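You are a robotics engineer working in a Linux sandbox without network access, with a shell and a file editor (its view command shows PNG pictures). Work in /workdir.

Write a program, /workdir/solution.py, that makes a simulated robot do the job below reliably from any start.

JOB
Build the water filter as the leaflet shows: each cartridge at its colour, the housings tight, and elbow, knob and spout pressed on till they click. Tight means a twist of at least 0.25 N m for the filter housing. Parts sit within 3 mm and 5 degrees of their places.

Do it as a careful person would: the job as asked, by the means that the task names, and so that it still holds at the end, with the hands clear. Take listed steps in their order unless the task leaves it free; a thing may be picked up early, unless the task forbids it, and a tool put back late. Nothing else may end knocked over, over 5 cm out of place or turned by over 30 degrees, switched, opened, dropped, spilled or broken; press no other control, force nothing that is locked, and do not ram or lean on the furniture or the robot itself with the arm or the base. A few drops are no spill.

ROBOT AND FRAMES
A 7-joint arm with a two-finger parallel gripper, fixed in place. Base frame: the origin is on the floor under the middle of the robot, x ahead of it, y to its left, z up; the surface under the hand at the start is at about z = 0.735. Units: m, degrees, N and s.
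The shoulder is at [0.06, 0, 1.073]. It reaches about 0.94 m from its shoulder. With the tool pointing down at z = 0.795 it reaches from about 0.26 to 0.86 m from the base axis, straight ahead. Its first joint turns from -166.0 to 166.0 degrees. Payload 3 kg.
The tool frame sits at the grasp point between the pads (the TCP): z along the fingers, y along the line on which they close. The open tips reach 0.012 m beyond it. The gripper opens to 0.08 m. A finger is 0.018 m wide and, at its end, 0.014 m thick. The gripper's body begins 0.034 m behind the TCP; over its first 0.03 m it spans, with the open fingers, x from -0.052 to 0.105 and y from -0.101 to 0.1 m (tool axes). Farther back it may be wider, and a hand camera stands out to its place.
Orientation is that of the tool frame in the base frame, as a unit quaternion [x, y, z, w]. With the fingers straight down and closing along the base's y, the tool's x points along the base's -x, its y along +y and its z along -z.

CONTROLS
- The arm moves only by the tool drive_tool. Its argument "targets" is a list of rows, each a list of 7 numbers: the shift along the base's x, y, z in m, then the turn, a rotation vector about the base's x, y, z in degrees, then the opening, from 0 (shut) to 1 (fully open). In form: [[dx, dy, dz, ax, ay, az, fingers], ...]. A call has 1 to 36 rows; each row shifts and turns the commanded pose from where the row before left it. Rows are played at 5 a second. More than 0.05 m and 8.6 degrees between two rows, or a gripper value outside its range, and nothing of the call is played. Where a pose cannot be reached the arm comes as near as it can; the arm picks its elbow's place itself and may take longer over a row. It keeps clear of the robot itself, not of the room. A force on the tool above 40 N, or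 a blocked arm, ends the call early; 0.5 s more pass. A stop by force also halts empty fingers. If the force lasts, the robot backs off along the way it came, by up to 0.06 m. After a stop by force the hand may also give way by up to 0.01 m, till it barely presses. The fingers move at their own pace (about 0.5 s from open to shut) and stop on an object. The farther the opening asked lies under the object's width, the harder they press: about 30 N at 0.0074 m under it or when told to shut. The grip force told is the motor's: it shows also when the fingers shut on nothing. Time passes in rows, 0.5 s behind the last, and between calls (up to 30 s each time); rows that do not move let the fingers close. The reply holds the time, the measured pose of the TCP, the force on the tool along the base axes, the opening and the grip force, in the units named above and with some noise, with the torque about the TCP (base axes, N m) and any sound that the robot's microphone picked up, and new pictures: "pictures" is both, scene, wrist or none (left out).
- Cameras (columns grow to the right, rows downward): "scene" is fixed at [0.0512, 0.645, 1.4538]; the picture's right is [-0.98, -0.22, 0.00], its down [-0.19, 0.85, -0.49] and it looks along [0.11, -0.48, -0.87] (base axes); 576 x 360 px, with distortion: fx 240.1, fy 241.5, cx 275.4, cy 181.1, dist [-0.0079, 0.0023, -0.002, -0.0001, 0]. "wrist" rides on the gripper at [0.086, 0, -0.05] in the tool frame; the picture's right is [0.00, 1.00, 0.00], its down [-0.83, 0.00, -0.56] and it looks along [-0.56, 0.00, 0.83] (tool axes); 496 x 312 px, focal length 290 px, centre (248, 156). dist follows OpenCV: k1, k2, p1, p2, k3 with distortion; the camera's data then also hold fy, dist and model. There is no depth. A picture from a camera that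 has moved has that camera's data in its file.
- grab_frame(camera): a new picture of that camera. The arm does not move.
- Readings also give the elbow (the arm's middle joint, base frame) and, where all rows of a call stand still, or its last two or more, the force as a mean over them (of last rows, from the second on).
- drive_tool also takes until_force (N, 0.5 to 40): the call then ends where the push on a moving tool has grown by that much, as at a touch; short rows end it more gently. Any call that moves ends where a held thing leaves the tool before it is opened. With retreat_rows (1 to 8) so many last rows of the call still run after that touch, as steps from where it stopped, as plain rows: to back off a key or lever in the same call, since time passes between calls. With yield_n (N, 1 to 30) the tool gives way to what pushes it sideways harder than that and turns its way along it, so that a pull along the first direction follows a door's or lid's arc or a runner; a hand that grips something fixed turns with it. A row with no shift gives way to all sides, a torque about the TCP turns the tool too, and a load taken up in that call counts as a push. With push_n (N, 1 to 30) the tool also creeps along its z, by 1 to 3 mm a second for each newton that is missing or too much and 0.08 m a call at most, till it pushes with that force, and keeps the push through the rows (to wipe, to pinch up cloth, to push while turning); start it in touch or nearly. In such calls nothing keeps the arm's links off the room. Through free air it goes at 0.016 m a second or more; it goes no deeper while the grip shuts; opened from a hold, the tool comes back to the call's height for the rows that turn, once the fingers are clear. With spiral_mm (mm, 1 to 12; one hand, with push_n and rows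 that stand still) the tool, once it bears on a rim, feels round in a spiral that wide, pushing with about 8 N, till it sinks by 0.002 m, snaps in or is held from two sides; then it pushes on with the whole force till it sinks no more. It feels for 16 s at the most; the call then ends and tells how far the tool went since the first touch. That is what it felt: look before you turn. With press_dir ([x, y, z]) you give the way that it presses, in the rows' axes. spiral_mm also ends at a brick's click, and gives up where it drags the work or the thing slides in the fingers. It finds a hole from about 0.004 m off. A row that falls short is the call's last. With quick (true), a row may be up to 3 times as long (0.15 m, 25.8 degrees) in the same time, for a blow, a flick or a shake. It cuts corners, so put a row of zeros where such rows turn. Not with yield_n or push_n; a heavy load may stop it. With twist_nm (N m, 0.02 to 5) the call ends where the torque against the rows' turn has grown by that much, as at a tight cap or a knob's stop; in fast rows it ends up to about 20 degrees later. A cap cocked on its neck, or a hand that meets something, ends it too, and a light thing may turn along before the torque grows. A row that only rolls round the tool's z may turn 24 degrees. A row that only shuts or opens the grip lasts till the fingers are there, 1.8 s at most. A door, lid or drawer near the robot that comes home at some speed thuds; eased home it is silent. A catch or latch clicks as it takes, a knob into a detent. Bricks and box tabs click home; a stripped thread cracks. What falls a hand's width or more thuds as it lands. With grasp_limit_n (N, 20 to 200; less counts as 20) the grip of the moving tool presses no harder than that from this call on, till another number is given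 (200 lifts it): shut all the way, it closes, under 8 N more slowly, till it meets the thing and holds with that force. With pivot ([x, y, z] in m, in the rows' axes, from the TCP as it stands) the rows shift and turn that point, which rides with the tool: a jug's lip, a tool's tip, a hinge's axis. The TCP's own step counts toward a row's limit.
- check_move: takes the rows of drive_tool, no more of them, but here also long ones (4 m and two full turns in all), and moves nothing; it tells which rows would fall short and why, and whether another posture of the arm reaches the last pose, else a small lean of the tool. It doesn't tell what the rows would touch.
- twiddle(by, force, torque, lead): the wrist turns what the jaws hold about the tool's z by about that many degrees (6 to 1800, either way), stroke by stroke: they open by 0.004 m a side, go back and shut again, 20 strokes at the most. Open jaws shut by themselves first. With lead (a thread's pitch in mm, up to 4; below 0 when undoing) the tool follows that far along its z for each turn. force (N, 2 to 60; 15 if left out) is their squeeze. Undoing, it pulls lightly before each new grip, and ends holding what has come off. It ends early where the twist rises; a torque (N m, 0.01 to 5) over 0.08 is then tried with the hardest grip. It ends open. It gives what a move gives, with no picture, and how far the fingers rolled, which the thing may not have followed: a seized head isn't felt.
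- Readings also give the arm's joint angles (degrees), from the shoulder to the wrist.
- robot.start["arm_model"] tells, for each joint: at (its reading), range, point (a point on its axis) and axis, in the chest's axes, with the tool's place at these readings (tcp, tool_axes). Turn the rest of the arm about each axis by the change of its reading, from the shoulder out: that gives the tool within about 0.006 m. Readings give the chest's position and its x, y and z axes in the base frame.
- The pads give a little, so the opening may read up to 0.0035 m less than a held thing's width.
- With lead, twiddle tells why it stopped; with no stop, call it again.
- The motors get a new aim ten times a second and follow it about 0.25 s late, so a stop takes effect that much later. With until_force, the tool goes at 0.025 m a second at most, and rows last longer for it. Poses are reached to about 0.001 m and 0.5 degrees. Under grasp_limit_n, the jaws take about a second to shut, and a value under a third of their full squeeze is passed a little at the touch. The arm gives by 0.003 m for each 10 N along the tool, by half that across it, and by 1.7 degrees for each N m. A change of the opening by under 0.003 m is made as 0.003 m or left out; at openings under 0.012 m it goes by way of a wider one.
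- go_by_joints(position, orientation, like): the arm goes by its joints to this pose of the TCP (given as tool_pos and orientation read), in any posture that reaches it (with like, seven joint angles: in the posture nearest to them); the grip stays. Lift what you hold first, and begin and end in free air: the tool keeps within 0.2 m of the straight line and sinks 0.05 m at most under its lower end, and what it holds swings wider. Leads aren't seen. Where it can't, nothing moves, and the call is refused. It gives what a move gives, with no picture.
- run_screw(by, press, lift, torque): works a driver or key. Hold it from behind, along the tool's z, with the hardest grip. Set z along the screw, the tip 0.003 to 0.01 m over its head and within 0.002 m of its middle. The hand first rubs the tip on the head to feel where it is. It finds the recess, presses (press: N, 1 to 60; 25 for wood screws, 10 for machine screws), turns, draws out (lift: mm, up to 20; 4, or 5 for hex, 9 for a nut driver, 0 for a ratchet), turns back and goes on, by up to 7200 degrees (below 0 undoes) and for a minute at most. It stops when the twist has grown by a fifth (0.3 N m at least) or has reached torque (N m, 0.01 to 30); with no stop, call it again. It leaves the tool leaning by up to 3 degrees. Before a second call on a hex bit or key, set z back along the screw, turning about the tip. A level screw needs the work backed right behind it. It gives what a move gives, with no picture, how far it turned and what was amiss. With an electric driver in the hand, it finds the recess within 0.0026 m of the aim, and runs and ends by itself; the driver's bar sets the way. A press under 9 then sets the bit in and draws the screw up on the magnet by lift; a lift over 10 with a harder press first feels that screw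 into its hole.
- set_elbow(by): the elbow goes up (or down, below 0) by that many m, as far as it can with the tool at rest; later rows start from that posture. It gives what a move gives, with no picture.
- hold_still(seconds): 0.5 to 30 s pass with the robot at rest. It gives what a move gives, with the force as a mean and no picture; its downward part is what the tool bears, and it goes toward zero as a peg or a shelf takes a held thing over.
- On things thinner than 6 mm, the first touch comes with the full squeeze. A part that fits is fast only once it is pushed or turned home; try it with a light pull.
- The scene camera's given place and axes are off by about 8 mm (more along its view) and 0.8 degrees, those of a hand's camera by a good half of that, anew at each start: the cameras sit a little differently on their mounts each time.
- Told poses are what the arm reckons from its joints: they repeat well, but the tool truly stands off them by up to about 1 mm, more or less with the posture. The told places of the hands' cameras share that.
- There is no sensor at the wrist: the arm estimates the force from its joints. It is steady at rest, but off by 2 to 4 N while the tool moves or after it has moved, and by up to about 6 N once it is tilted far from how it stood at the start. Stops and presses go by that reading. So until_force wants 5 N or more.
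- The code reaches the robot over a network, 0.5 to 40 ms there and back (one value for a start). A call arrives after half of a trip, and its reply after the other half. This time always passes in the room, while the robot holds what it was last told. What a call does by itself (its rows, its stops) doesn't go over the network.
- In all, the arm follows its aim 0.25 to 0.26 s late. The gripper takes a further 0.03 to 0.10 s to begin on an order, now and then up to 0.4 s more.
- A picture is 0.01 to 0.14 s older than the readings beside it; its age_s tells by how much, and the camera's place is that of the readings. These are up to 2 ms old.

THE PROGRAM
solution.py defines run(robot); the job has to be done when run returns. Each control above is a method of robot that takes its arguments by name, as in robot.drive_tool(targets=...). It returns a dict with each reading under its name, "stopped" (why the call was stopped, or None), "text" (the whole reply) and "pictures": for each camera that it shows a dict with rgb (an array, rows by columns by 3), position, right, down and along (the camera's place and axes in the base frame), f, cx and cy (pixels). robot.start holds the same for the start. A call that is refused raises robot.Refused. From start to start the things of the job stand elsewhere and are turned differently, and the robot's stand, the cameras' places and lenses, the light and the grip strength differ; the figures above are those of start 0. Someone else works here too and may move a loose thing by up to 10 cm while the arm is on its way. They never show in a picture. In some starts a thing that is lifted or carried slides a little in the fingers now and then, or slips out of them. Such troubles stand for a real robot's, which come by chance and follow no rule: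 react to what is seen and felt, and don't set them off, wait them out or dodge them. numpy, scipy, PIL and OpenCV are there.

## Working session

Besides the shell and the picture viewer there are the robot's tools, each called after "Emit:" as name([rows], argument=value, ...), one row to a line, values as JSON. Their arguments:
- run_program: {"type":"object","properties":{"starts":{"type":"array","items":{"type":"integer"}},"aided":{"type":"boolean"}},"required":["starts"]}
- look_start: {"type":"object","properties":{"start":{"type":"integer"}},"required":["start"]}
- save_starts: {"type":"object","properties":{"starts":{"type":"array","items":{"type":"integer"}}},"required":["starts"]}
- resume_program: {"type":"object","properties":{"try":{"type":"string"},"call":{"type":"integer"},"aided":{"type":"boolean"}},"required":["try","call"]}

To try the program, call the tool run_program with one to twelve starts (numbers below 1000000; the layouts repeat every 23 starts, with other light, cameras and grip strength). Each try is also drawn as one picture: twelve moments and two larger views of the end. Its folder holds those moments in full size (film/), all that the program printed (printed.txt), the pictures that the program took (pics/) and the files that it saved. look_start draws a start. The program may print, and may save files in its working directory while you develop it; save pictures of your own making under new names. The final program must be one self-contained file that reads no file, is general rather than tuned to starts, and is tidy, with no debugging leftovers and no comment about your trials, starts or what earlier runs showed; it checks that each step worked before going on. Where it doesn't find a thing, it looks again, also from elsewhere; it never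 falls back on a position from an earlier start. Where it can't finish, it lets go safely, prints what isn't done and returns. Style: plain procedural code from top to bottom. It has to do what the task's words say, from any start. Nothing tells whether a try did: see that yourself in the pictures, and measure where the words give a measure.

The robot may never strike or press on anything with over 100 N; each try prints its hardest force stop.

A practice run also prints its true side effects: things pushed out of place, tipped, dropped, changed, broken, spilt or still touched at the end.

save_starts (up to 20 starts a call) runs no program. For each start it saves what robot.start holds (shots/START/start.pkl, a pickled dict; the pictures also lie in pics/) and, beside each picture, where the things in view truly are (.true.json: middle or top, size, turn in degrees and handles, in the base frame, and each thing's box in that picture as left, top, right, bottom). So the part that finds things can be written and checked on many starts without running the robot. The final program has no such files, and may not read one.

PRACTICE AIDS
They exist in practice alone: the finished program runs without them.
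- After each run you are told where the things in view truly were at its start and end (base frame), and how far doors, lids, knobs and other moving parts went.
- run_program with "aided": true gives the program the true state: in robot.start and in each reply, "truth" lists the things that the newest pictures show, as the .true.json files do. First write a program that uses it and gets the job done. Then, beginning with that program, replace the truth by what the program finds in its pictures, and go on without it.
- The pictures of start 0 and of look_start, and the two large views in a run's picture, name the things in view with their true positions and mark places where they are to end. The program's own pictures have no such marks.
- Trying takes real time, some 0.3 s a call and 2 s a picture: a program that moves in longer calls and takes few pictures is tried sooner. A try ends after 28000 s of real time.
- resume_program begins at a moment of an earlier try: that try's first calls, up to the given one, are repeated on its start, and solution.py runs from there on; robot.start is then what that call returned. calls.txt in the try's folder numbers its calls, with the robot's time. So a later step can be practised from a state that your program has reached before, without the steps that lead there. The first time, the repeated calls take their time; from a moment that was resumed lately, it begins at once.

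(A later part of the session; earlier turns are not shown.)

```bash
cd /workdir && wc -l src/*.py && cat src/10_frames.py src/20_parts.py src/30_arm.py
```

```text
   72 src/10_frames.py
   83 src/20_parts.py
  110 src/30_arm.py
  139 src/40_motion.py
  199 src/50_pictures.py
  222 src/60_finding.py
  153 src/65_looking.py
  162 src/70_planning.py
  168 src/80_handling.py
  198 src/85_fitting.py
  104 src/90_run.py
   60 src/dev.py
   45 src/exp_seal.py
   31 src/exp_survey.py
 1746 total
"""Builds the water filter: seals, cartridges, housings, elbow, knob and spout, in that order.

Lengths are in millimetres and angles in degrees. A pose is a 4 x 4 matrix in the robot's base
frame; a part's own frame sits in the middle of its foot, with z along its axis.
"""
from functools import partial

import cv2
import numpy as np
from scipy.spatial.transform import Rotation

# ---------------------------------------------------------------------------- poses

UP = np.array([0.0, 0.0, 1.0])
DOWN = np.diag([-1.0, 1.0, -1.0, 1.0])


def unit(v):
    return v / (np.linalg.norm(v, axis=-1, keepdims=True) + 1e-12)


def wrap(angle):
    return (angle + 180) % 360 - 180


def shift(x=0.0, y=0.0, z=0.0):
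    offset = np.stack(np.broadcast_arrays(x, y, z), -1)
    pose = np.tile(np.eye(4), offset.shape[:-1] + (1, 1))
    pose[..., :3, 3] = offset
    return pose


def turn(x=0.0, y=0.0, z=0.0):
    vector = np.stack(np.broadcast_arrays(x, y, z), -1).astype(float)
    pose = np.tile(np.eye(4), vector.shape[:-1] + (1, 1))
    matrices = Rotation.from_rotvec(vector.reshape(-1, 3), degrees=True).as_matrix()
    pose[..., :3, :3] = matrices.reshape(vector.shape[:-1] + (3, 3))
    return pose


def inverse(pose):
    return np.linalg.inv(pose)


def carry(pose, points):
    """Points given in the frame of a pose (or of many poses), in the frame outside it."""
    points = np.asarray(points, float)
    if points.ndim == 1:
        return pose[..., :3, :3] @ points + pose[..., :3, 3]
    return points @ np.swapaxes(pose[..., :3, :3], -1, -2) + pose[..., None, :3, 3]


def heading(vector):
    return np.degrees(np.arctan2(vector[..., 1], vector[..., 0]))


def angle_between(a, b):
    return np.degrees(np.arccos(np.clip(np.sum(unit(a) * unit(b), -1), -1, 1)))


def step_between(a, b):
    """Shift and rotation vector, along the base's axes, that lead from one pose to another."""
    rotation = Rotation.from_matrix(b[:3, :3] @ a[:3, :3].T)
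    return b[:3, 3] - a[:3, 3], rotation.as_rotvec(degrees=True)


def grid(*axes):
    return [values.ravel() for values in np.meshgrid(*axes, indexing='ij')]


SPINS = turn(z=np.arange(0, 360, 7.5))

# ---------------------------------------------------------------------------- the things

TABLE = 735.0
BOARD = 747.0
SLAB = 34.0
BOSS_TOP = 52.0
BOSSES = (-90.0, 0.0, 90.0)
RAIL_GAP, RAIL_TOP = 23.5, 12.0


def tube(start, end, radius, colour, bore=0.0, edges='sides foot top'):
    """A cylinder; edges names those of its outlines that show well in a picture."""
    start, end = np.array(start, float), np.array(end, float)
    swing = unit(np.cross(UP, end - start)) * angle_between(UP, end - start)
    return {'pose': shift(*(start + end) / 2) @ turn(*swing), 'half': (radius, np.linalg.norm(end - start) / 2),
            'bore': bore, 'colour': colour, 'edges': edges}


def post(x, y, low, high, radius, colour, **details):
    return tube((x, y, low), (x, y, high), radius, colour, **details)


def block(middle, half, colour, rounding=0.0):
    return {'pose': shift(*middle), 'half': half, 'rounding': rounding, 'colour': colour, 'edges': 'outline'}


def spout_shape():
    arc = [(0, -35 + 35 * np.cos(a), 130 + 35 * np.sin(a)) for a in np.radians(np.arange(0, 180, 20))]
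    line = [(0, 0, 38)] + arc + [(0, -70, 130), (0, -70, 111)]
    return [post(0, 0, 0, 30, 12.5, 'chrome', edges='sides foot')] + [
        tube(a, b, 5, 'chrome', edges='sides') for a, b in zip(line, line[1:])]


SHAPES = {
    'board': [block((0, 0, -6), (360, 165, 6), 'walnut')],
    'leaflet': [dict(block((0, 0, 0), (225, 6, 156), 'print'), pose=shift(0, 255, 120) @ turn(x=-30))],
    'base': [block((0, 0, 17), (185, 50, 17), 'white', rounding=5),
             post(-157, 0, SLAB, 46.5, 6.1, 'blue'),
             post(157, -27, SLAB, 44, 3.7, 'brass'),
             post(157, 24, SLAB, 50, 5, 'chrome', edges=''),
             *[post(x, 0, SLAB, BOSS_TOP, 21, 'white', edges='') for x in BOSSES],
             *[post(x, 0, BOSS_TOP, 72, 5.7, 'white', edges='') for x in BOSSES]],
    'rest': [block((0, 0, 6), (125, 16, 6), 'white')],
    'stand': [block((0, 0, 6), (45, 45, 6), 'pine'), post(0, 0, 12, 31, 4, 'pine', edges='')],
    'seal': [post(0, 0, 0.3, 5.7, 28.3, 'black', bore=22.6, edges='foot top bore')],
    'sediment': [post(0, 0, 0, 97.5, 17.3, 'white', bore=7.5, edges='sides foot top bore')],
    'carbon': [post(0, 0, 0, 97.5, 17.3, 'black', bore=7.5)],
    'mineral': [post(0, 0, 0, 97.5, 17.3, 'orange', bore=7.5, edges='sides foot top bore')],
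    'housing': [post(0, 0, 0, 19.3, 28.8, 'blue', bore=23),
                post(0, 0, 19.3, 112, 26.8, 'clear', edges='sides'),
                post(0, 0, 112, 121, 22, 'clear', edges='')],
    'elbow': [post(0, 0, 0.4, 31.2, 12.9, 'grey'),
              tube((-20.2, 0, 23.6), (-12, 0, 23.6), 6.5, 'grey', edges='sides'),
              tube((-23.9, 0, 23.6), (-20.2, 0, 23.6), 7, 'blue')],
    'knob': [post(0, 0, 0.6, 16.1, 13.5, 'blue')],
    'spout': spout_shape(),
}
CARTRIDGES = ('sediment', 'carbon', 'mineral')
LENGTHS = {'seal': 6, 'housing': 121, 'elbow': 31, 'knob': 19, 'spout': 170, **dict.fromkeys(CARTRIDGES, 97.5)}
CORE_HEIGHTS = {'base': 30, 'rest': 6, 'stand': 10, 'housing': 28, 'knob': 10, 'elbow': 13, 'spout': 9, 'seal': 3}


def new_thing(kind, pose):
    return {'kind': kind, 'shape': SHAPES[kind], 'pose': pose, 'score': 0.0, 'misses': [], 'failures': 0, 'fast': False}


def solids_of(things):
    return [dict(piece, pose=thing['pose'] @ piece['pose']) for thing in things for piece in thing['shape']]


def things_but(job, *left_out):
    return [thing for thing in job['things'] if all(thing is not other for other in left_out)]


def middle_of(thing):
    return carry(thing['pose'], UP * LENGTHS.get(thing['kind'], SLAB) / 2)


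def obstacles(job, *left_out):
    table = block((700, 0, TABLE - 100), (3000, 3000, 100), 'pine')
    return [table] + solids_of(things_but(job, job['held'], *left_out))


# ---------------------------------------------------------------------------- the arm

SHOULDER = np.array([60.0, 0.0, 1073.0])
UPPER_ARM, FOREARM, WRIST_OFFSET, TOOL_LENGTH = 326.6, 392.8, 88.0, 207.0
CAMERA_PITCH = 55.75
CAMERA_MOUNT = shift(86, 0, -50) @ turn(y=CAMERA_PITCH - 90) @ turn(z=90)


def posture(tools):
    """Wrist, elbow, spare reach and the three wrist angles of the arm with its elbow up."""
    along = tools[..., :3, 2]
    flange = tools[..., :3, 3] - TOOL_LENGTH * along
    wrist = flange
    for _ in range(5):
        line = wrist - SHOULDER
        length = np.linalg.norm(line, axis=-1, keepdims=True)
        line = line / length
        above = unit(UP - line[..., 2:] * line)
        dip = np.arccos(np.clip((length ** 2 + FOREARM ** 2 - UPPER_ARM ** 2) / (2 * length * FOREARM), -1, 1))
        elbow = wrist - FOREARM * (np.cos(dip) * line - np.sin(dip) * above)
        dip = np.maximum(dip, 0.1) + np.radians(12.1)
        forward = np.cos(dip) * line - np.sin(dip) * above
        side = unit(forward - np.sum(forward * along, -1, keepdims=True) * along)
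        wrist = flange - WRIST_OFFSET * side
    under = -np.sin(dip) * line - np.cos(dip) * above
    roll = np.degrees(np.arctan2(np.sum(tools[..., :3, 1] * side, -1), -np.sum(tools[..., :3, 0] * side, -1)))
    return {'wrist': wrist, 'elbow': elbow,
            'spare': UPPER_ARM + FOREARM - np.linalg.norm(wrist - SHOULDER, axis=-1),
            'swing': angle_between(along - np.sum(along * forward, -1, keepdims=True) * forward, under),
            'bend': angle_between(forward, along),
            'roll': wrap(roll + 45) - 45}


def strain(tools):
    """Zero for an easy posture, rising to one at the limits of the arm and above one beyond them."""
    arm = posture(tools)
    limits = [(45 - arm['spare']) / 40, (arm['spare'] - 370) / 60, (arm['swing'] - 60) / 45,
              (45 - arm['bend']) / 27, (arm['bend'] - 125) / 25, (np.abs(arm['roll'] + 45) - 100) / 57]
    return np.maximum(np.max(limits, 0), 0)


def polar(tool):
    """A tool pose as bearing, radius, height, yaw and the two parts of its tilt."""
    offset = tool[:3, 3] - SHOULDER
    bearing = heading(offset)
    local = turn(z=-bearing) @ tool @ DOWN
    tilt = unit(np.cross(UP, local[:3, 2])) * angle_between(UP, local[:3, 2])
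    yaw = heading((turn(*-tilt) @ local)[:3, 0])
    roll = posture(tool)['roll']
    return np.array([bearing, np.hypot(*offset[:2]), tool[2, 3], wrap(yaw + roll) - roll, tilt[0], tilt[1]])


def from_polar(values):
    bearing, radius, height, yaw, tilt_x, tilt_y = np.asarray(values).T
    return shift(SHOULDER[0]) @ turn(z=bearing) @ shift(radius, 0, height) @ turn(tilt_x, tilt_y) @ turn(z=yaw) @ DOWN


def box_points(xs, ys, zs):
    """Points on the faces of a box, given the values to sample along each axis."""
    points = np.stack(grid(xs, ys, zs), 1)
    return points[((points == points.min(0)) | (points == points.max(0))).any(1)]


def finger_points(opening):
    outline = [(0, 12), (7, 12), (14, 12), (0, 3), (15, 3), (0, -8), (17, -8), (21, -20), (27, -33)]
    return np.array([(x, side * (opening / 2 + y), z) for x in (-9, 0, 9) for side in (-1, 1) for y, z in outline])


def body_points():
    across = np.linspace(-102, 102, 17)
    palm = [(x, y, z) for x, z in ((0, -34), (11, -34), (-11, -34), (21, -35), (-21, -35)) for y in across]
    shell = box_points((-1, 0, 1), across[::2], (-50, -68, -86, -105))
    shell[:, 0] *= 23 + 9 * (1 - np.abs(shell[:, 1]) / 102)
    plug = box_points((-52, -38), (-19, -6, 6, 19), (-45, -62, -80, -100))
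    camera = [(x, y, z) for x, z in ((45, -56), (58, -60), (72, -62), (86, -57), (99, -50), (104, -58), (110, -66),
                                     (100, -80), (88, -95)) for y in (-16, -5, 5, 16)]
    angle, depth = grid(np.radians(np.arange(0, 360, 30)), (-125, -150, -180, -215, -250))
    flange = np.stack([58 * np.cos(angle), 58 * np.sin(angle), depth], 1)
    return np.vstack([palm, shell, plug, camera, flange])


BODY_POINTS = body_points()


def gaps(points, solids):
    """Distance from each point to the nearest solid, negative inside one."""
    flat = points.reshape(-1, 3).astype(np.float32)
    nearest = np.full(len(flat), 1000.0, np.float32)
    for solid in solids:
        pose, half = solid['pose'], solid['half']
        local = np.abs((flat - pose[:3, 3].astype(np.float32)) @ pose[:3, :3].astype(np.float32))
        if len(half) == 2:
            out = [np.hypot(local[:, 0], local[:, 1]) - half[0], local[:, 2] - half[1]]
        else:
            out = [local[:, k] - half[k] for k in range(3)]
        distance = np.sqrt(sum(np.maximum(v, 0) ** 2 for v in out)) + np.minimum(np.maximum.reduce(out), 0)
        np.minimum(nearest, distance, out=nearest, casting='unsafe')
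    return nearest.reshape(points.shape[:-1])


def clearance(tools, solids, points):
    """For each tool pose, the least gap that the given points of the hand and the arm leave to the solids."""
    arm = posture(tools)
    links = arm['wrist'][:, None] + np.linspace(0, 1, 6)[:, None] * (arm['elbow'] - arm['wrist'])[:, None]
    middle = tools[:, :3, 3].mean(0)
    spread = np.linalg.norm(tools[:, :3, 3] - middle, axis=1).max() + 320
    near = [solid for solid in solids if gaps(middle, [solid]) < spread]
    return np.minimum(gaps(carry(tools, points), near).min(1), gaps(links, solids).min(1) - 75)
```

```bash
cd /workdir && cat src/40_motion.py src/50_pictures.py
```

```text
# ---------------------------------------------------------------------------- moving


def tool_pose(job):
    pose = shift(*(1000 * np.array(job['reply']['tool_pos'])))
    pose[:3, :3] = Rotation.from_quat(job['reply']['orientation']).as_matrix()
    return pose


def separation(poses, pose):
    """How far poses lie from another, with a degree counting as two millimetres."""
    turns = Rotation.from_matrix(poses[..., :3, :3] @ pose[:3, :3].T).magnitude()
    return np.hypot(np.linalg.norm(poses[..., :3, 3] - pose[:3, 3], axis=-1), 2 * np.degrees(turns))


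def follow_aim(job, steps):
    """Keeps count of the commanded pose, from which the next rows will start."""
    aims, stopped, tool = job['aim'][None], job['reply']['stopped'], tool_pose(job)
    for move, rotation in steps:
        shares = np.linspace(0.05, 1, 20)[:, None]
        row = turn(*(shares * rotation).T) @ aims[-1]
        row[:, :3, 3] = aims[-1, :3, 3] + shares * move
        aims = np.vstack([aims, row])
    job['aim'] = aims[np.argmin(separation(aims, tool)) if stopped else -1]
    if separation(job['aim'], tool) > 5 or 'measured' in (stopped or ''):
        job['aim'] = tool


def drive(job, steps, **options):
    """Plays steps of (shift, turn) with the present opening; tells why the arm stopped early, if it did."""
    for batch in [steps[first:first + 36] for first in range(0, len(steps), 36)]:
        rows = [[*map(float, move / 1000), *map(float, rotation), job['opening'] / 80] for move, rotation in batch]
        job['reply'] = job['robot'].drive_tool(targets=rows, **options)
        job['sounds'] += str(job['reply'].get('heard') or '')
        follow_aim(job, batch)
        if job['held']:
            job['held']['pose'] = tool_pose(job) @ job['grip']
        if job['reply']['stopped']:
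            break
    return job['reply']['stopped']


def pause(job, rows=1, **options):
    return drive(job, [(np.zeros(3), np.zeros(3))] * rows, **options)


def set_opening(job, opening):
    """Moves the fingers and tells how far apart they have come to rest."""
    job['opening'] = float(np.clip(opening, 0, 80))
    pause(job)
    return 1000 * job['reply']['gripper_width']


def trust_readings(job, share):
    """In free air, draws the count of the commanded pose a share of the way to the measured one."""
    move, rotation = step_between(job['aim'], tool_pose(job))
    place = job['aim'][:3, 3] + share * move
    job['aim'] = turn(*share * rotation) @ job['aim']
    job['aim'][:3, 3] = place


def move_straight(job, goal, pace=30.0, **options):
    move, rotation = step_between(job['aim'], goal)
    count = int(max(np.ceil(np.linalg.norm(move) / pace), np.ceil(np.linalg.norm(rotation) / 7), 1))
    stopped = drive(job, [(move / count, rotation / count)] * count, **options)
    trust_readings(job, 0 if stopped else 0.4)
    return stopped


def rise(job, height, **options):
    return move_straight(job, shift(z=height) @ job['aim'], 12, **options)


def route(start, goal, height):
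    """Tool poses that rise to a height, swing over and come down, drawn in where the arm is too short."""
    corners = np.array([polar(start), polar(start), polar(goal), polar(goal)])
    corners[1:3, 2] = np.maximum(corners[1:3, 2], height)
    lengths = np.abs(np.diff(corners, axis=0) / [np.degrees(1 / corners[:, 1].max()), 1, 1, 0.3, 0.25, 0.25]).max(1)
    marks = np.r_[0, np.cumsum(lengths + 1e-6)]
    samples = np.linspace(0, marks[-1], int(marks[-1] / 5) + 2)
    values = np.stack([np.interp(samples, marks, column) for column in corners.T], 1)
    for _ in range(4):
        values[1:-1, 1] -= np.maximum(4 - posture(from_polar(values[1:-1]))['spare'], 0) if len(values) > 2 else 0
    return from_polar(values)


def steps_along(path, pace):
    """Cuts a path into rows that start and end gently."""
    moves = np.linalg.norm(np.diff(path[:, :3, 3], axis=0), axis=1)
    turns = Rotation.from_matrix(path[1:, :3, :3] @ path[:-1, :3, :3].transpose(0, 2, 1)).magnitude()
    marks = np.r_[0, np.cumsum(np.maximum(moves / pace, np.degrees(turns) / 6) + 1e-9)]
    sizes = np.r_[0.5, np.ones(int(marks[-1])), 0.5]
    picks = np.searchsorted(marks, np.cumsum(sizes)[:-1] / sizes.sum() * marks[-1])
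    poses = path[np.r_[0, picks, len(path) - 1]]
    return [step_between(a, b) for a, b in zip(poses, poses[1:])]


def hand_points(job):
    """Points, in the tool's frame, on the hand and on what it holds."""
    points = [BODY_POINTS, finger_points(1000 * job['reply']['gripper_width'])]
    if job['held']:
        points += [carry(job['grip'], skin(piece, 0)) for piece in job['held']['shape']]
    return np.vstack(points)


def lost_hold(job):
    """Whether the part that was held has left the fingers."""
    return bool(job['held']) and 1000 * job['reply']['gripper_width'] < 0.35 * job['width']


def travel(job, goal):
    """Takes the tool and what it holds to a pose in free air, over everything in between."""
    solids, points = obstacles(job), hand_points(job)
    for _ in range(3):
        options = []
        for height in (0, *range(810, 1200, 25)):
            path = route(job['aim'], goal, height)
            probed = path[np.r_[0:len(path):2, -1]]
            room, plan = clearance(probed, solids, points), carry(probed, points[::7])[..., :2]
            wanted = [room[end] - 2 + 0.3 * np.linalg.norm(plan - plan[end], axis=2).max(1) for end in (0, -1)]
            options.append((np.min(room - np.minimum(np.minimum(*wanted), 22)), room, path))
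            if options[-1][0] >= 0:
                break
        _, room, path = max(options, key=lambda option: option[0])
        if room.min() < min(room[0] - 2, room[-1] - 2, 3):
            return False
        stopped = drive(job, steps_along(path, 28 if job['held'] else 38))
        if lost_hold(job):
            return False
        if 'force' in (stopped or ''):
            print('!! travel: bumped', SPY.n, stopped[:70])  # DEBUG
            rise(job, 25, until_force=15)
            return False
        arrived = separation(tool_pose(job), goal) < 3
        trust_readings(job, 0.75 if arrived else 1)
        if arrived and not stopped:
            return True
    return separation(tool_pose(job), goal) < 5

# ---------------------------------------------------------------------------- pictures


FINGER_EDGES = np.array([[(9, side * 49.1, z), (0, 0, 1)] for side in (-1, 1) for z in range(-4, 8)] +
                        [[(9, side * y, 9), (0, 1, 0)] for side in (-1, 1) for y in np.arange(41, 47, 0.5)],
                        float).transpose(1, 0, 2)


def read_picture(reply):
    """The wrist picture of a reply, the tool's pose, and a mask of the pixels that the fingers leave free."""
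    picture = reply['pictures']['wrist']
    axes = np.eye(4)
    axes[:3, :3] = Rotation.from_matrix(np.array([picture[axis] for axis in ('right', 'down', 'along')]).T).as_matrix()
    tool = axes @ inverse(CAMERA_MOUNT)
    tool[:3, 3] = 1000 * np.array(reply['tool_pos'])
    rgb = np.asarray(picture['rgb'], np.float32) / 255
    view = {'rgb': rgb, 'tool': tool, 'focal': picture['f'], 'centre': np.array([picture['cx'], picture['cy']]) - 0.5,
            'free': np.ones(rgb.shape[:2], np.float32)}
    for side in (-1, 1):
        corners = box_points((-12, 12), side * (500 * reply['gripper_width'] + np.array([-5, 24])), (-20, 14))
        paint(view['free'], project(view, CAMERA_MOUNT, corners), 0)
    return view


def paint(image, pixels, value):
    cv2.fillConvexPoly(image, cv2.convexHull(np.round(np.clip(pixels, -2e4, 2e4)).astype(np.int32)), value)


def camera_of(job, view):
    return view['tool'] @ job['mount']


def project(view, camera, points):
    local = (points - camera[:3, 3]) @ camera[:3, :3]
    return local[..., :2] / np.maximum(local[..., 2:], 1.0) * view['focal'] + view['centre']


def sample(image, pixels):
    """Values of an image between its pixels; zero outside it."""
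    flat = pixels.reshape(-1, 2)
    rows = np.resize(flat, (len(flat) // 1000 + 1, 1000, 2)).astype(np.float32)
    values = cv2.remap(image, rows, None, cv2.INTER_LINEAR).reshape((-1,) + image.shape[2:])
    return values[:len(flat)].reshape(pixels.shape[:-1] + image.shape[2:])


def slab_span(origin, directions, half):
    directions = np.where(np.abs(directions) < 1e-9, 1e-9, directions)
    a, b = (-half - origin) / directions, (half - origin) / directions
    return np.minimum(a, b), np.maximum(a, b)


def round_span(origin, directions, radius):
    a, b = np.sum(directions ** 2, 1) + 1e-12, directions @ origin
    square = b * b - a * (origin @ origin - radius ** 2)
    root = np.sqrt(np.maximum(square, 0))
    return np.where(square > 0, (-b - root) / a, np.inf), np.where(square > 0, (-b + root) / a, -np.inf)


def hidden(eye, points, solids, swell):
    """Which points lie behind one of the solids, each taken larger by swell."""
    behind = np.zeros(len(points), bool)
    for solid in solids:
        origin = (eye - solid['pose'][:3, 3]) @ solid['pose'][:3, :3]
        directions = (points - eye) @ solid['pose'][:3, :3]
        half = np.array(solid['half']) + swell - solid.get('rounding', 0) / 3
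        if len(half) == 3:
            enter, leave = slab_span(origin, directions, half)
            enter, leave = enter.max(1), leave.min(1)
        else:
            enter, leave = slab_span(origin[2], directions[:, 2], half[1])
            first, last = round_span(origin[:2], directions[:, :2], half[0])
            enter, leave = np.maximum(enter, first), np.minimum(leave, last)
            if solid['bore']:
                first, last = round_span(origin[:2], directions[:, :2], solid['bore'] - swell)
                enter = np.where((first <= enter) & (last > enter), last, enter)
        behind |= (enter < leave) & (enter < 1) & (leave > 0)
    return behind


def outline(solid, eye):
    """Points on the edges that a solid shows to an eye, and the way in which each edge runs."""
    eye = carry(inverse(solid['pose']), eye)
    points, runs = [np.zeros((0, 3))], [np.zeros((0, 3))]
    if len(solid['half']) == 3:
        rounding, axes = solid['rounding'], np.eye(3)
        half = np.array(solid['half']) - rounding
        for k, a, b in zip(*grid(range(3), (-1, 1), (-1, 1))):
            faces = np.array([a * axes[k - 1], b * axes[k - 2]])
            corner = faces.sum(0) * half
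            if half[k] > 8 and np.prod(faces @ (eye - corner) - rounding) < 0:
                out = unit(np.cross(axes[k], eye - corner))
                along = np.linspace(-0.92, 0.92, int(half[k] / 5) + 2)[:, None] * half[k] * axes[k]
                points.append(corner + rounding * out * np.sign(out @ faces.sum(0)) + along)
                runs.append(np.tile(axes[k], (len(along), 1)))
    else:
        radius, half = solid['half']
        if 'sides' in solid['edges'] and np.hypot(*eye[:2]) > 1.5 * radius:
            heights = np.linspace(-0.8, 0.8, int(half / 2) + 2) * half
            for sign in (-1, 1):
                angle = np.arctan2(eye[1], eye[0]) + sign * np.arccos(radius / np.hypot(*eye[:2]))
                points.append([radius * np.cos(angle), radius * np.sin(angle), 0] + heights[:, None] * UP)
                runs.append(np.tile(UP, (len(heights), 1)))
        for name, height in (('foot', -half), ('top', half)):
            for rim in (radius, solid['bore'])[:1 + ('bore' in solid['edges'])] * (name in solid['edges']):
                angle = np.linspace(0, 2 * np.pi, int(rim) + 14, endpoint=False)
                points.append(np.c_[rim * np.cos(angle), rim * np.sin(angle), np.full(len(angle), height)])
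                runs.append(np.c_[-np.sin(angle), np.cos(angle), 0 * angle])
    return carry(solid['pose'], np.vstack(points)), np.vstack(runs) @ solid['pose'][:3, :3].T


def visible_outline(thing, others, view, camera):
    own = solids_of([thing])
    points, runs = map(np.vstack, zip(*[outline(solid, camera[:3, 3]) for solid in own]))
    pixels = project(view, camera, points)
    inside = (np.abs(pixels - view['centre']) < view['centre'] - 4).all(1) & (sample(view['free'], pixels) > 0.99)
    points, runs = points[inside], runs[inside]
    if len(points):
        covers = [solid for solid in others if gaps(points[0] + np.linspace(0, 1, 8)[:, None] * (camera[:3, 3] - points[0]),
                                                    [solid]).min() < np.ptp(points, axis=0).sum() + 40]
        clear = ~hidden(camera[:3, 3], points, own, -0.3) & ~hidden(camera[:3, 3], points, covers, 1.0)
        points, runs = points[clear], runs[clear]
    return points, runs


def find_edges(view, camera, points, runs, window):
    """Offset in pixels from each model edge to the picture's edge near it, its weight, and its gradient in space."""
    pixels = project(view, camera, points)
    normals = unit(project(view, camera, points + 0.1 * runs) - pixels)[:, ::-1] * [1, -1]
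    offsets = np.arange(-window - 1, window + 1.01, 0.25)
    profile = sample(view['rgb'], pixels[:, None] + offsets[:, None] * normals[:, None])
    slope = np.linalg.norm(profile[:, 6:] - profile[:, :-6], axis=2)
    offsets = offsets[3:-3]
    peaks = (slope[:, 1:-1] >= slope[:, :-2]) & (slope[:, 1:-1] >= slope[:, 2:])
    best = np.argmax(peaks * slope[:, 1:-1] * np.exp(-0.5 * (offsets[1:-1] / window) ** 2), 1) + 1
    rows = np.arange(len(points))
    strength = slope[rows, best] * peaks[rows, best - 1]
    crest = np.maximum(slope - 0.7 * slope[rows, best, None], 0) * (np.abs(offsets - offsets[best, None]) < 1.1) + 1e-9
    local = (points - camera[:3, 3]) @ camera[:3, :3]
    gradient = np.c_[normals, -np.sum(normals * local[:, :2], 1) / local[:, 2]] * view['focal'] / local[:, 2:]
    return crest @ offsets / crest.sum(1), np.clip((strength - 0.025) / 0.08, 0, 1), gradient @ camera[:3, :3].T


def leverage(frame, points, gradient):
    """How far edges move in the picture for a shift along, and a turn about, each axis of a frame."""
    turning = np.radians(np.cross(points - frame[:3, 3], gradient))
    return np.c_[gradient @ frame[:3, :3], turning @ frame[:3, :3]]


def nudge(values):
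    return shift(*values[:3]) @ turn(*values[3:])


def fit(job, views, things, leeway, windows=(5, 3, 2, 1.5, 1.5), frames=None, fingers=None):
    """Moves things till their outlines lie on the pictures' edges.

    leeway tells how far each is expected to shift along and turn about the axes of its frame.
    Given a picture of the open fingers, it also moves the camera on its mount.
    Returns for each thing the share of its visible outline that has found an edge.
    """
    frames = frames or [shift(*solids_of([thing])[0]['pose'][:3, 3]) for thing in things]
    starts, mount = [thing['pose'] for thing in things], job['mount']
    mount_leeway = [1e-4] * 6 if fingers is None else [5, 5, 5, 0.6, 0.6, 0.6]
    stiffness = 1 / np.r_[np.tile(leeway, len(things)), mount_leeway] ** 2
    values = np.zeros(len(stiffness))
    for window in windows:
        blocks, owners = [], []
        for index, thing in enumerate(things):
            others = solids_of([other for other in things_but(job, thing, job['held']) if other['kind'] != 'board'])
            for view in views:
                camera = camera_of(job, view)
                points, runs = visible_outline(thing, others, view, camera)
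                if len(points) > 5:
                    offset, weight, gradient = find_edges(view, camera, points, runs, window)
                    rows = np.zeros((len(points), len(values)))
                    rows[:, 6 * index:6 * index + 6] = leverage(frames[index] @ shift(*values[6 * index:][:3]), points, gradient)
                    rows[:, -6:] = -leverage(camera, points, gradient)
                    blocks.append(np.c_[rows, offset, weight])
                    owners += [index] * len(points)
        if not blocks:
            return [0.0] * len(things)
        if fingers is not None and window <= 5:
            offset, weight, gradient = find_edges(fingers, job['mount'], *FINGER_EDGES, window)
            blocks.append(np.c_[np.zeros((len(offset), len(values) - 6)), -leverage(job['mount'], FINGER_EDGES[0], gradient),
                                offset, 4 * weight])
            owners += [-1] * len(offset)
        table = np.vstack(blocks)
        rows, offset, weight = table[:, :-2], table[:, -2], table[:, -1]
        step = np.zeros(len(values))
        for _ in range(8):
            trust = weight / (1 + ((offset - rows @ step) / (window / 3)) ** 2)
            step = np.linalg.solve(rows.T * trust @ rows + np.diag(stiffness), rows.T @ (trust * offset) - stiffness * values)
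        values += step
        job['mount'] = mount @ nudge(values[-6:])
        for index, thing in enumerate(things):
            thing['pose'] = frames[index] @ nudge(values[6 * index:][:6]) @ inverse(frames[index]) @ starts[index]
    found = (np.abs(offset - rows @ step) < 0.9) & (weight > 0.2)
    return [found[np.array(owners) == index].sum() / max(owners.count(index), 20) for index in range(len(things))]
```

```bash
cd /workdir && cat src/60_finding.py src/65_looking.py
```

```text
# ---------------------------------------------------------------------------- finding things


def ramp(values, zero, one):
    return np.clip((values - zero) / (one - zero), 0, 1).astype(np.float32)


def measure_light(job, views):
    """Takes the colour of white and the warmth of the wood from the pictures."""
    pixels = np.vstack([view['rgb'][::3, ::3][view['free'][::3, ::3] > 0] for view in views])
    darkest = pixels.min(1)
    white = np.median(pixels[darkest >= np.percentile(darkest, 95)], 0)
    job['balance'] = (white.mean() / white).astype(np.float32)
    pixels = pixels * job['balance'] + 0.03
    warmth = np.log(pixels[:, 0] / pixels[:, 2])
    job['warmth'] = np.median(warmth[warmth > 0.3])


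def colour_maps(job, view):
    """For each colour, how well each pixel of a picture matches it."""
    if 'colours' not in view:
        red, green, blue = cv2.split(cv2.GaussianBlur(view['rgb'], (0, 0), 0.7) * job['balance'] + np.float32(0.03))
        warmth, light = np.log(red / blue) / job['warmth'], (red + green + blue) / 3
        yellow = (green - blue) / np.maximum(red - blue, 0.02)
        neutral = ramp(warmth, 0.5, 0.25) * ramp(warmth, -0.9, -0.55)
        wood = ramp(warmth, 0.15, 0.35)
        busy = np.hypot(*[cv2.Sobel(np.log(light), cv2.CV_32F, k, 1 - k) / 8 for k in (0, 1)])
        view['colours'] = {
            'white': neutral * ramp(light, 0.35, 0.55), 'grey': neutral * ramp(light, 0.18, 0.3),
            'black': ramp(warmth, 0.7, 0.4) * ramp(warmth, -1.2, -0.8) * ramp(light, 0.38, 0.26),
            'clear': ramp(warmth, 0.5, 0.25), 'blue': ramp(warmth, -0.45, -0.9),
            'orange': ramp(warmth, 1.3, 1.6) * ramp(red - blue, 0.2, 0.35),
            'pine': wood * ramp(yellow, 0.45, 0.53), 'walnut': wood * ramp(yellow, 0.53, 0.45),
            'chrome': ramp(cv2.GaussianBlur(busy, (0, 0), 1.2), 0.025, 0.09)}
    return view['colours']


def silhouette(job, view, solid, swell):
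    """Mask of the pixels that a solid, taken larger by swell, covers in a picture."""
    camera, mask = camera_of(job, view), np.zeros_like(view['free'])
    half = np.array(solid['half']) + swell
    if len(half) == 3:
        corners = box_points(*[np.linspace(-h, h, 5) for h in half])
    else:
        angle, height = grid(np.radians(np.arange(0, 360, 30)), (-half[1], half[1]))
        corners = np.c_[half[0] * np.cos(angle), half[0] * np.sin(angle), height]
    corners = carry(solid['pose'], corners)
    ahead = (corners - camera[:3, 3]) @ camera[:3, 2] > 5
    if ahead.any():
        paint(mask, project(view, camera, corners[ahead]), 1)
    return mask


def unexplained(job, view, known):
    """Mask of the pixels that neither the fingers nor the known things account for."""
    mask = view['free'].copy()
    for solid in solids_of([thing for thing in known if thing['kind'] != 'board']):
        plain = solid['colour'] in ('white', 'black', 'blue', 'orange', 'pine')
        mask *= 1 - silhouette(job, view, solid, 3) * (colour_maps(job, view)[solid['colour']] if plain else 1)
    return mask


def belief(job, views, masks, colour, points):
    """How far the pictures agree that there is this colour at the points."""
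    total, seen = 0.1, 0.5
    for view, mask in zip(views, masks):
        pair = sample(cv2.merge([colour_maps(job, view)[colour] * mask, mask]), project(view, camera_of(job, view), points))
        total, seen = total + pair[..., 0], seen + pair[..., 1]
    return total / seen


def skin(piece, swell):
    """Points on the walls of a piece that is taken larger or smaller by swell."""
    if len(piece['half']) == 3:
        x, y, z = piece['half']
        points = box_points(np.linspace(-1, 1, 9) * (x + swell), np.linspace(-1, 1, 7) * (y + swell), (-1, 0, 1))
        return carry(piece['pose'], points[points[:, 2] == 0] + UP * z / 2)
    radius, half = piece['half']
    if piece['bore'] > 0.7 * radius and half < 5:
        rings = [(radius + swell, 0), (piece['bore'] - swell, 0)] if swell > 0 else [((radius + piece['bore']) / 2, 0)]
    else:
        ends = max(half + min(swell, 0), 0)
        rings = [(max(radius + swell, 0), z) for z in np.linspace(-ends, ends, int(half / 12) + 2)]
        rings += [(radius / 2, side * (half + swell)) for side in (-1, 1) if swell > 0]
    angle = np.linspace(0, 2 * np.pi, 4 + 2 * int(radius / 6), endpoint=False)
    return carry(piece['pose'], np.vstack([np.c_[r * np.cos(angle), r * np.sin(angle), z + 0 * angle] for r, z in rings]))


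def probes(kind, margin):
    """For each colour of a thing: points that should show it, and points around it that should not."""
    shape, found = SHAPES[kind], []
    for colour in dict.fromkeys(piece['colour'] for piece in shape):
        pieces = [piece for piece in shape if piece['colour'] == colour]
        if colour != 'brass' and (colour != 'chrome' or kind == 'spout'):
            inner = np.vstack([skin(piece, -0.7 * margin) for piece in pieces])
            outer = np.vstack([skin(piece, margin) for piece in pieces])
            outer = outer[gaps(outer, shape if colour == 'clear' else pieces) > 0.8 * margin]
            found.append((colour, inner, outer, 1.0 if len(inner) > 25 or len(shape) == 1 else 0.4))
    return found


def likeness(job, views, masks, kind, poses, margin, quick=False):
    """How much each pose looks like a thing of this kind, from zero to one."""
    scores, weights = [], []
    for colour, inner, outer, weight in probes(kind, margin):
        if quick:
            inner, outer = inner[::len(inner) // 5 + 1], outer[::len(outer) // 5 + 1]
        scores.append(belief(job, views, masks, colour, carry(poses, inner)).mean(1) -
                      0.7 * belief(job, views, masks, colour, carry(poses, outer)).mean(1))
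        weights.append(weight)
    return np.average(scores, 0, weights)


def ground_height(job, places):
    """Height of what a thing at each of the places would rest on."""
    height = np.full(len(places), TABLE)
    for thing in job['things']:
        if thing['kind'] in ('board', 'rest', 'base', 'stand'):
            slab = solids_of([thing])[0]
            local = (places[:, :2] - slab['pose'][:2, 3]) @ slab['pose'][:2, :2]
            over = (np.abs(local) < slab['half'][:2]).all(1)
            height[over] = np.maximum(height[over], slab['pose'][2, 3] + slab['half'][2])
    return height


def resting_ways(kind):
    """The ways in which a thing can rest, likeliest first, each as poses on level ground around the origin."""
    yaws = turn(z=np.arange(0, 360, 10))
    if kind not in LENGTHS:
        return [turn(z=np.arange(0, 360, 4))]
    if kind == 'seal':
        leaning = yaws[::2, None] @ turn(y=[-12, -21, -35, -50, -65, -80]) @ shift(SHAPES[kind][0]['half'][0])
        return [shift(z=[0]), shift(z=[BOSS_TOP - SLAB]), leaning.reshape(-1, 4, 4)]
    if kind == 'spout':
        return [yaws @ shift(z=9) @ turn(y=90) @ turn(z=spin) @ shift(0, 0, -85) for spin in (0, 180)]
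    radius, length = SHAPES[kind][0]['half'][0], LENGTHS[kind]
    lying = yaws @ shift(z=radius) @ turn(y=90) @ shift(z=-length / 2)
    if kind == 'elbow':
        return [yaws, *[lying @ turn(z=spin) for spin in (-92, 92, 0)], yaws @ shift(z=length) @ turn(x=180)]
    return [yaws[:1], lying[:18] if kind in CARTRIDGES else lying]


def upright(thing):
    return abs(thing['pose'][2, 2]) > np.cos(np.radians(2))


def refit(job, views, thing, windows=(4, 3, 2, 1.5)):
    """Fits a thing's pose to the pictures and tells how well its outline matches."""
    level = upright(thing) and thing['kind'] != 'spout'
    height = 0.3 if thing['kind'] in LENGTHS else 0.01
    return fit(job, views, [thing], [4, 4, height, 0.01, 0.01, 5] if level else [4, 4, 4, 4, 4, 6], windows)[0]


def polish(thing, merit, spread, frame, count=150):
    """Tries ever smaller changes of a thing's pose, along the axes of a frame, and keeps those of most merit."""
    random = np.random.default_rng(0)
    for scale in (1, 0.7, 0.5, 0.3, 0.15):
        changes = np.vstack([np.zeros(6), scale * random.normal(size=(count, 6)) * spread])
        poses = frame @ shift(*changes[:, :3].T) @ turn(*changes[:, 3:].T) @ inverse(frame) @ thing['pose']
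        thing['pose'] = poses[np.argmax(merit(poses))]


def edge_merit(job, views, thing):
    """A measure, for poses near a held thing's own, of how much of its outline lies on edges in all the pictures."""
    view, camera = views[-1], camera_of(job, views[-1])
    points, runs = visible_outline(thing, [], view, camera)
    normals = unit(project(view, camera, points + 0.1 * runs) - project(view, camera, points))[:, ::-1] * [1, -1]
    points = carry(inverse(thing['pose']), points)
    smooth = [cv2.GaussianBlur(other['rgb'], (0, 0), 1.5) for other in views]
    slopes = [[cv2.Sobel(rgb, cv2.CV_32F, 1 - k, k) / 8 * view['free'][..., None] for k in (0, 1)] for rgb in smooth]

    def merit(poses):
        pixels = project(view, camera, carry(poses, points))
        across = [sum(sample(slope[k], pixels) * normals[:, k, None] for k in (0, 1)) for slope in slopes]
        return np.tanh(np.linalg.norm(across, axis=-1).min(0) / 0.05).sum(1) / max(len(points), 20)
    return merit


def promising(job, views, masks, kind, ways, places):
    """Those of the places at which the pictures show a thing's colour."""
    if kind == 'board':
        return places
    flat_ring = kind == 'seal' and len(ways) == 1
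    core = carry(ways[0], skin(SHAPES[kind][0], -5)) if flat_ring else [(0, 0, CORE_HEIGHTS.get(kind, 16))]
    hint = belief(job, views, masks, SHAPES[kind][kind == 'housing']['colour'], places[:, None] + core).mean(1)
    return places[np.argsort(-hint)[:np.clip(np.sum(hint > 0.5), 50, 1500)]]


def search(job, views, kind, centre, radius):
    """The likeliest thing of a kind within a radius that isn't known yet, with a score up to one."""
    masks = [unexplained(job, view, things_but(job, job['held'])) for view in views]
    margin = {'board': 14, 'base': 10}.get(kind, 5)
    span = np.arange(-radius, radius, 0.8 * margin)
    places = np.stack(grid(centre[0] + span, centre[1] + span, [0]), 1)
    places = places[(np.hypot(*(places - centre)[:, :2].T) < radius) & (np.hypot(*(places - SHOULDER)[:, :2].T) < 1100)]
    places[:, 2] = BOARD if kind in ('board', 'base') else ground_height(job, places)
    if kind == 'stand' and (places[:, 2] > TABLE).any():
        places = places[places[:, 2] > TABLE]
    found = []
    for ways in resting_ways(kind):
        poses = (shift(*promising(job, views, masks, kind, ways, places).T)[:, None] @ ways).reshape(-1, 4, 4)
        poses = poses[np.argsort(-likeness(job, views, masks, kind, poses, margin, quick=True))[:800]]
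        thing = new_thing(kind, poses[np.argmax(likeness(job, views, masks, kind, poses, margin))])
        spread = [margin / 2, margin / 2, 0, 0, 0, 3] if upright(thing) else [2, 2, 2, 3, 3, 4]
        polish(thing, partial(likeness, job, views, masks, kind, margin=margin), spread, shift(*solids_of([thing])[0]['pose'][:3, 3]))
        edges = refit(job, views, thing, (margin, 0.7 * margin, 3, 2, 1.5))
        thing['score'] = edges * likeness(job, views, masks, kind, thing['pose'][None], margin)[0]
        found.append(thing)
    return max(found, key=lambda thing: thing['score'] + 0.03 * (thing is found[0]))


def search_spout(job, views, stand):
    """The spout as it sits on its stand."""
    masks = [unexplained(job, view, things_but(job, stand)) for view in views]
    yaw, lean = grid(np.arange(0, 360, 4), (0, 3, 6))
    poses = stand['pose'] @ shift(z=12.5) @ turn(z=yaw) @ turn(x=lean)
    thing = new_thing('spout', poses[np.argmax(likeness(job, views, masks, 'spout', poses, 6))])
    polish(thing, partial(likeness, job, views, masks, 'spout', margin=6), [0.3, 0.3, 0, 1.2, 1.2, 3], stand['pose'] @ shift(z=22))
    edges = fit(job, views, [thing], [0.5, 0.5, 0.2, 2, 2, 3], (4, 3, 2, 1.5))[0]
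    thing['score'] = edges * likeness(job, views, masks, 'spout', thing['pose'][None], 6)[0]
    return thing


# ---------------------------------------------------------------------------- looking

GOOD_SCORE = 0.27
SURVEY_VIEWS = ((-330, -60, -45, 60, 400), (-330, -60, 45, 60, 400), (-100, -80, 90, 70, 380), (-60, -60, 0, 80, 350),
                (0, -40, -60, 55, 330), (100, -80, -75, 70, 380), (340, -80, -45, 60, 400), (340, -80, 45, 60, 400),
                (100, -60, 30, 45, 380))


def take_picture(job):
    pause(job, pictures='wrist')
    return read_picture(job['reply'])


def past_held(job, view):
    """A picture with the held part blanked out."""
    masks = [1 - silhouette(job, view, solid, 4) for solid in solids_of([job['held']] if job['held'] else [])]
    return dict(view, free=np.prod([view['free']] + masks, 0))


def viewpoints(target, distance):
    """Tool poses within easy reach that aim the camera at a target, with the yaw, pitch and distance of each."""
    yaw, pitch, scale = grid(np.arange(-90, 181, 15), np.arange(35, 91, 5), (0.85, 1, 1.15, 1.3))
    tools = turn(z=heading(target - SHOULDER) + yaw) @ turn(y=pitch - CAMERA_PITCH) @ DOWN
    cameras = tools @ CAMERA_MOUNT
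    tools[:, :3, 3] = target - distance * scale[:, None] * cameras[:, :3, 2] - cameras[:, :3, 3]
    easy = strain(tools) < 0.8
    return tools[easy], yaw[easy], pitch[easy], scale[easy]


def look_from_above(job, target, yaw, pitch, distance):
    """A list with one picture of a place, taken from well above everything; empty if the arm can't get there."""
    tools, yaws, pitches, scales = viewpoints(target, distance)
    costs = np.abs(yaws - yaw) / 30 + np.abs(pitches - pitch) / 15 + 3 * np.abs(scales - 1)
    for tool in [tools[k] for k in np.argsort(costs) if tools[k, 2, 3] > 970][:2]:
        if travel(job, tool):
            return [past_held(job, take_picture(job))]
    return []


def observe(job, thing, distance, count, target=None):
    """Pictures of a thing, or of one place on it, from several sides on which nothing hides it."""
    target = middle_of(thing) if target is None else target
    tools, _, pitches, scales = viewpoints(target, distance)
    if len(tools):
        free = clearance(tools, obstacles(job), hand_points(job)) > 30
        tools, pitches, scales = tools[free], pitches[free], scales[free]
    eyes = (tools @ CAMERA_MOUNT)[:, :3, 3]
    marks = target + np.array([(0, 0, 0), (12, 0, 5), (-12, 0, 5), (0, 12, 5), (0, -12, 5)])
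    rays = marks[:, None] + np.linspace(0.06, 0.8, 16)[:, None] * (eyes[:, None] - marks)[:, :, None]
    costs = 5 * (gaps(rays, obstacles(job, thing)).min(2) < 2).mean(1) + np.abs(pitches - 50) / 40 + 2 * scales + strain(tools)
    views = []
    for _ in range(count + 2):
        if len(views) < count and len(tools):
            here = tool_pose(job)
            best = np.argmin(costs + np.abs(posture(tools)['roll'] - posture(here)['roll']) / 200)
            costs += 3 * ramp(angle_between(eyes - target, eyes[best] - target), 60, 0)
            if travel(job, tools[best]):
                views.append(past_held(job, take_picture(job)))
    return views


def first_of(job, kind):
    return next(thing for thing in job['things'] if thing['kind'] == kind)


def facing_away(pose):
    """A pose, turned round if need be so that its y leads away from the robot."""
    return pose @ turn(z=180) if carry(inverse(pose), SHOULDER)[1] > 0 else pose


def survey(job):
    """Finds the base, sets the camera's place on the hand right by it, and then finds everything else."""
    for bearings in ((-40, 10, 60), (35, -15, -65)):
        targets = [carry(shift(SHOULDER[0]) @ turn(z=bearing), (680, 0, TABLE)) for bearing in bearings]
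        views = [view for target in targets for view in look_from_above(job, target, 0, 60, 580)]
        if not views:
            continue
        measure_light(job, views)
        base = search(job, views, 'base', np.array([500, 100, 0]), 700)
        for x, y, *view in SURVEY_VIEWS:
            views += look_from_above(job, carry(facing_away(base['pose']), (x, y, 0)), *view)
        measure_light(job, views)
        base = search(job, views, 'base', base['pose'][:3, 3], 130)
        fingers = dict(views[0], rgb=np.median([view['rgb'] for view in views], 0).astype(np.float32))
        if fit(job, views, [base], [10, 10, 5, 0.02, 0.02, 3], (12, 9, 7, 5, 3, 2, 1.5), fingers=fingers)[0] > 0.5:
            break
        job['mount'] = CAMERA_MOUNT
    else:
        return False
    job.update(base=base, things=[base], survey=views)
    board = search(job, views, 'board', base['pose'][:3, 3], 130)
    board['pose'] = facing_away(board['pose'])
    job['things'] += [board, new_thing('leaflet', board['pose'])]
    for kind in ('stand', 'rest', *['seal'] * 3, *['housing'] * 3, 'carbon', 'mineral', 'sediment', 'knob', 'elbow'):
        job['things'].append(search(job, views, kind, base['pose'][:3, 3], 620))
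    job['things'].append(search_spout(job, views, first_of(job, 'stand')))
    sharp = [thing for thing in job['things'] if thing['kind'] in ('seal', 'knob', *CARTRIDGES)
             and upright(thing) and thing['score'] > GOOD_SCORE]
    fit(job, views, [base] + sharp, [4, 4, 0.3, 0.01, 0.01, 3], (3, 2, 1.5), fingers=fingers)
    for thing in job['things']:
        if thing['kind'] in LENGTHS and thing['score'] < 0.2:
            locate(job, thing)
    return True


def rate(job, views, thing):
    """How well a thing, where it is thought to be, matches the pictures."""
    masks = [unexplained(job, view, things_but(job, thing, job['held'])) for view in views]
    edges = fit(job, views, [thing], [0.01] * 6, (1.5,))[0]
    return edges * likeness(job, views, masks, thing['kind'], thing['pose'][None], 5)[0]


def find_again(job, views, thing, radius):
    """Updates a thing's pose and score from new pictures, if they show it within a radius of its last place."""
    others = dict(job, things=things_but(job, thing))
    kept = dict(thing)
    edges = refit(others, views, kept, (6, 4, 3, 2, 1.5))
    kept['score'] = rate(others, views, kept) + 0.15 * ramp(edges, 0.65, 0.8)
    options = [search(others, views, thing['kind'], middle_of(thing), radius), kept]
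    if thing['kind'] == 'spout':
        options.append(search_spout(others, views, first_of(job, 'stand')))
    best = max(options, key=lambda option: option['score'])
    print('   find_again', thing['kind'], radius, [round(float(o['score']), 2) for o in options], 'moved', middle_of(best) - middle_of(thing))  # DEBUG
    if best['score'] < GOOD_SCORE * (0.6 if thing['kind'] == 'spout' else 1):
        return False
    thing.update(pose=best['pose'], score=best['score'])
    return True


def locate(job, thing):
    """Looks closely at a thing; where it isn't found, looks around it and then over the whole table."""
    distance = {'housing': 270, 'spout': 300, 'base': 380, **dict.fromkeys(CARTRIDGES, 250)}.get(thing['kind'], 200)
    support = {'seal': 'rest', 'spout': 'stand'}.get(thing['kind'])
    for wide in (0, 1, 2, None):
        before, views = middle_of(thing), observe(job, thing, distance, 3)
        if find_again(job, views, thing, 35 if wide == 0 else 45):
            if support:
                refit(job, views, first_of(job, support))
            if np.linalg.norm(middle_of(thing) - before) < 45:
                return True
        elif wide is not None:
            around = np.r_[before[:2], BOARD]
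            if wide == 0:
                places = [(around, yaw, 65, 430) for yaw in (-60, 0, 60)]
            else:
                places = [(carry(facing_away(job['base']['pose']), (x, y - 70 * wide + 70, 0)), yaw * (3 - 2 * wide), pitch, far + 60)
                          for x, y, yaw, pitch, far in SURVEY_VIEWS]
            views = [view for place in places for view in look_from_above(job, *place)]
            if support:
                find_again(job, views, first_of(job, support), 130)
            find_again(job, views, thing, (220, 700, 900)[wide])
    return False
```

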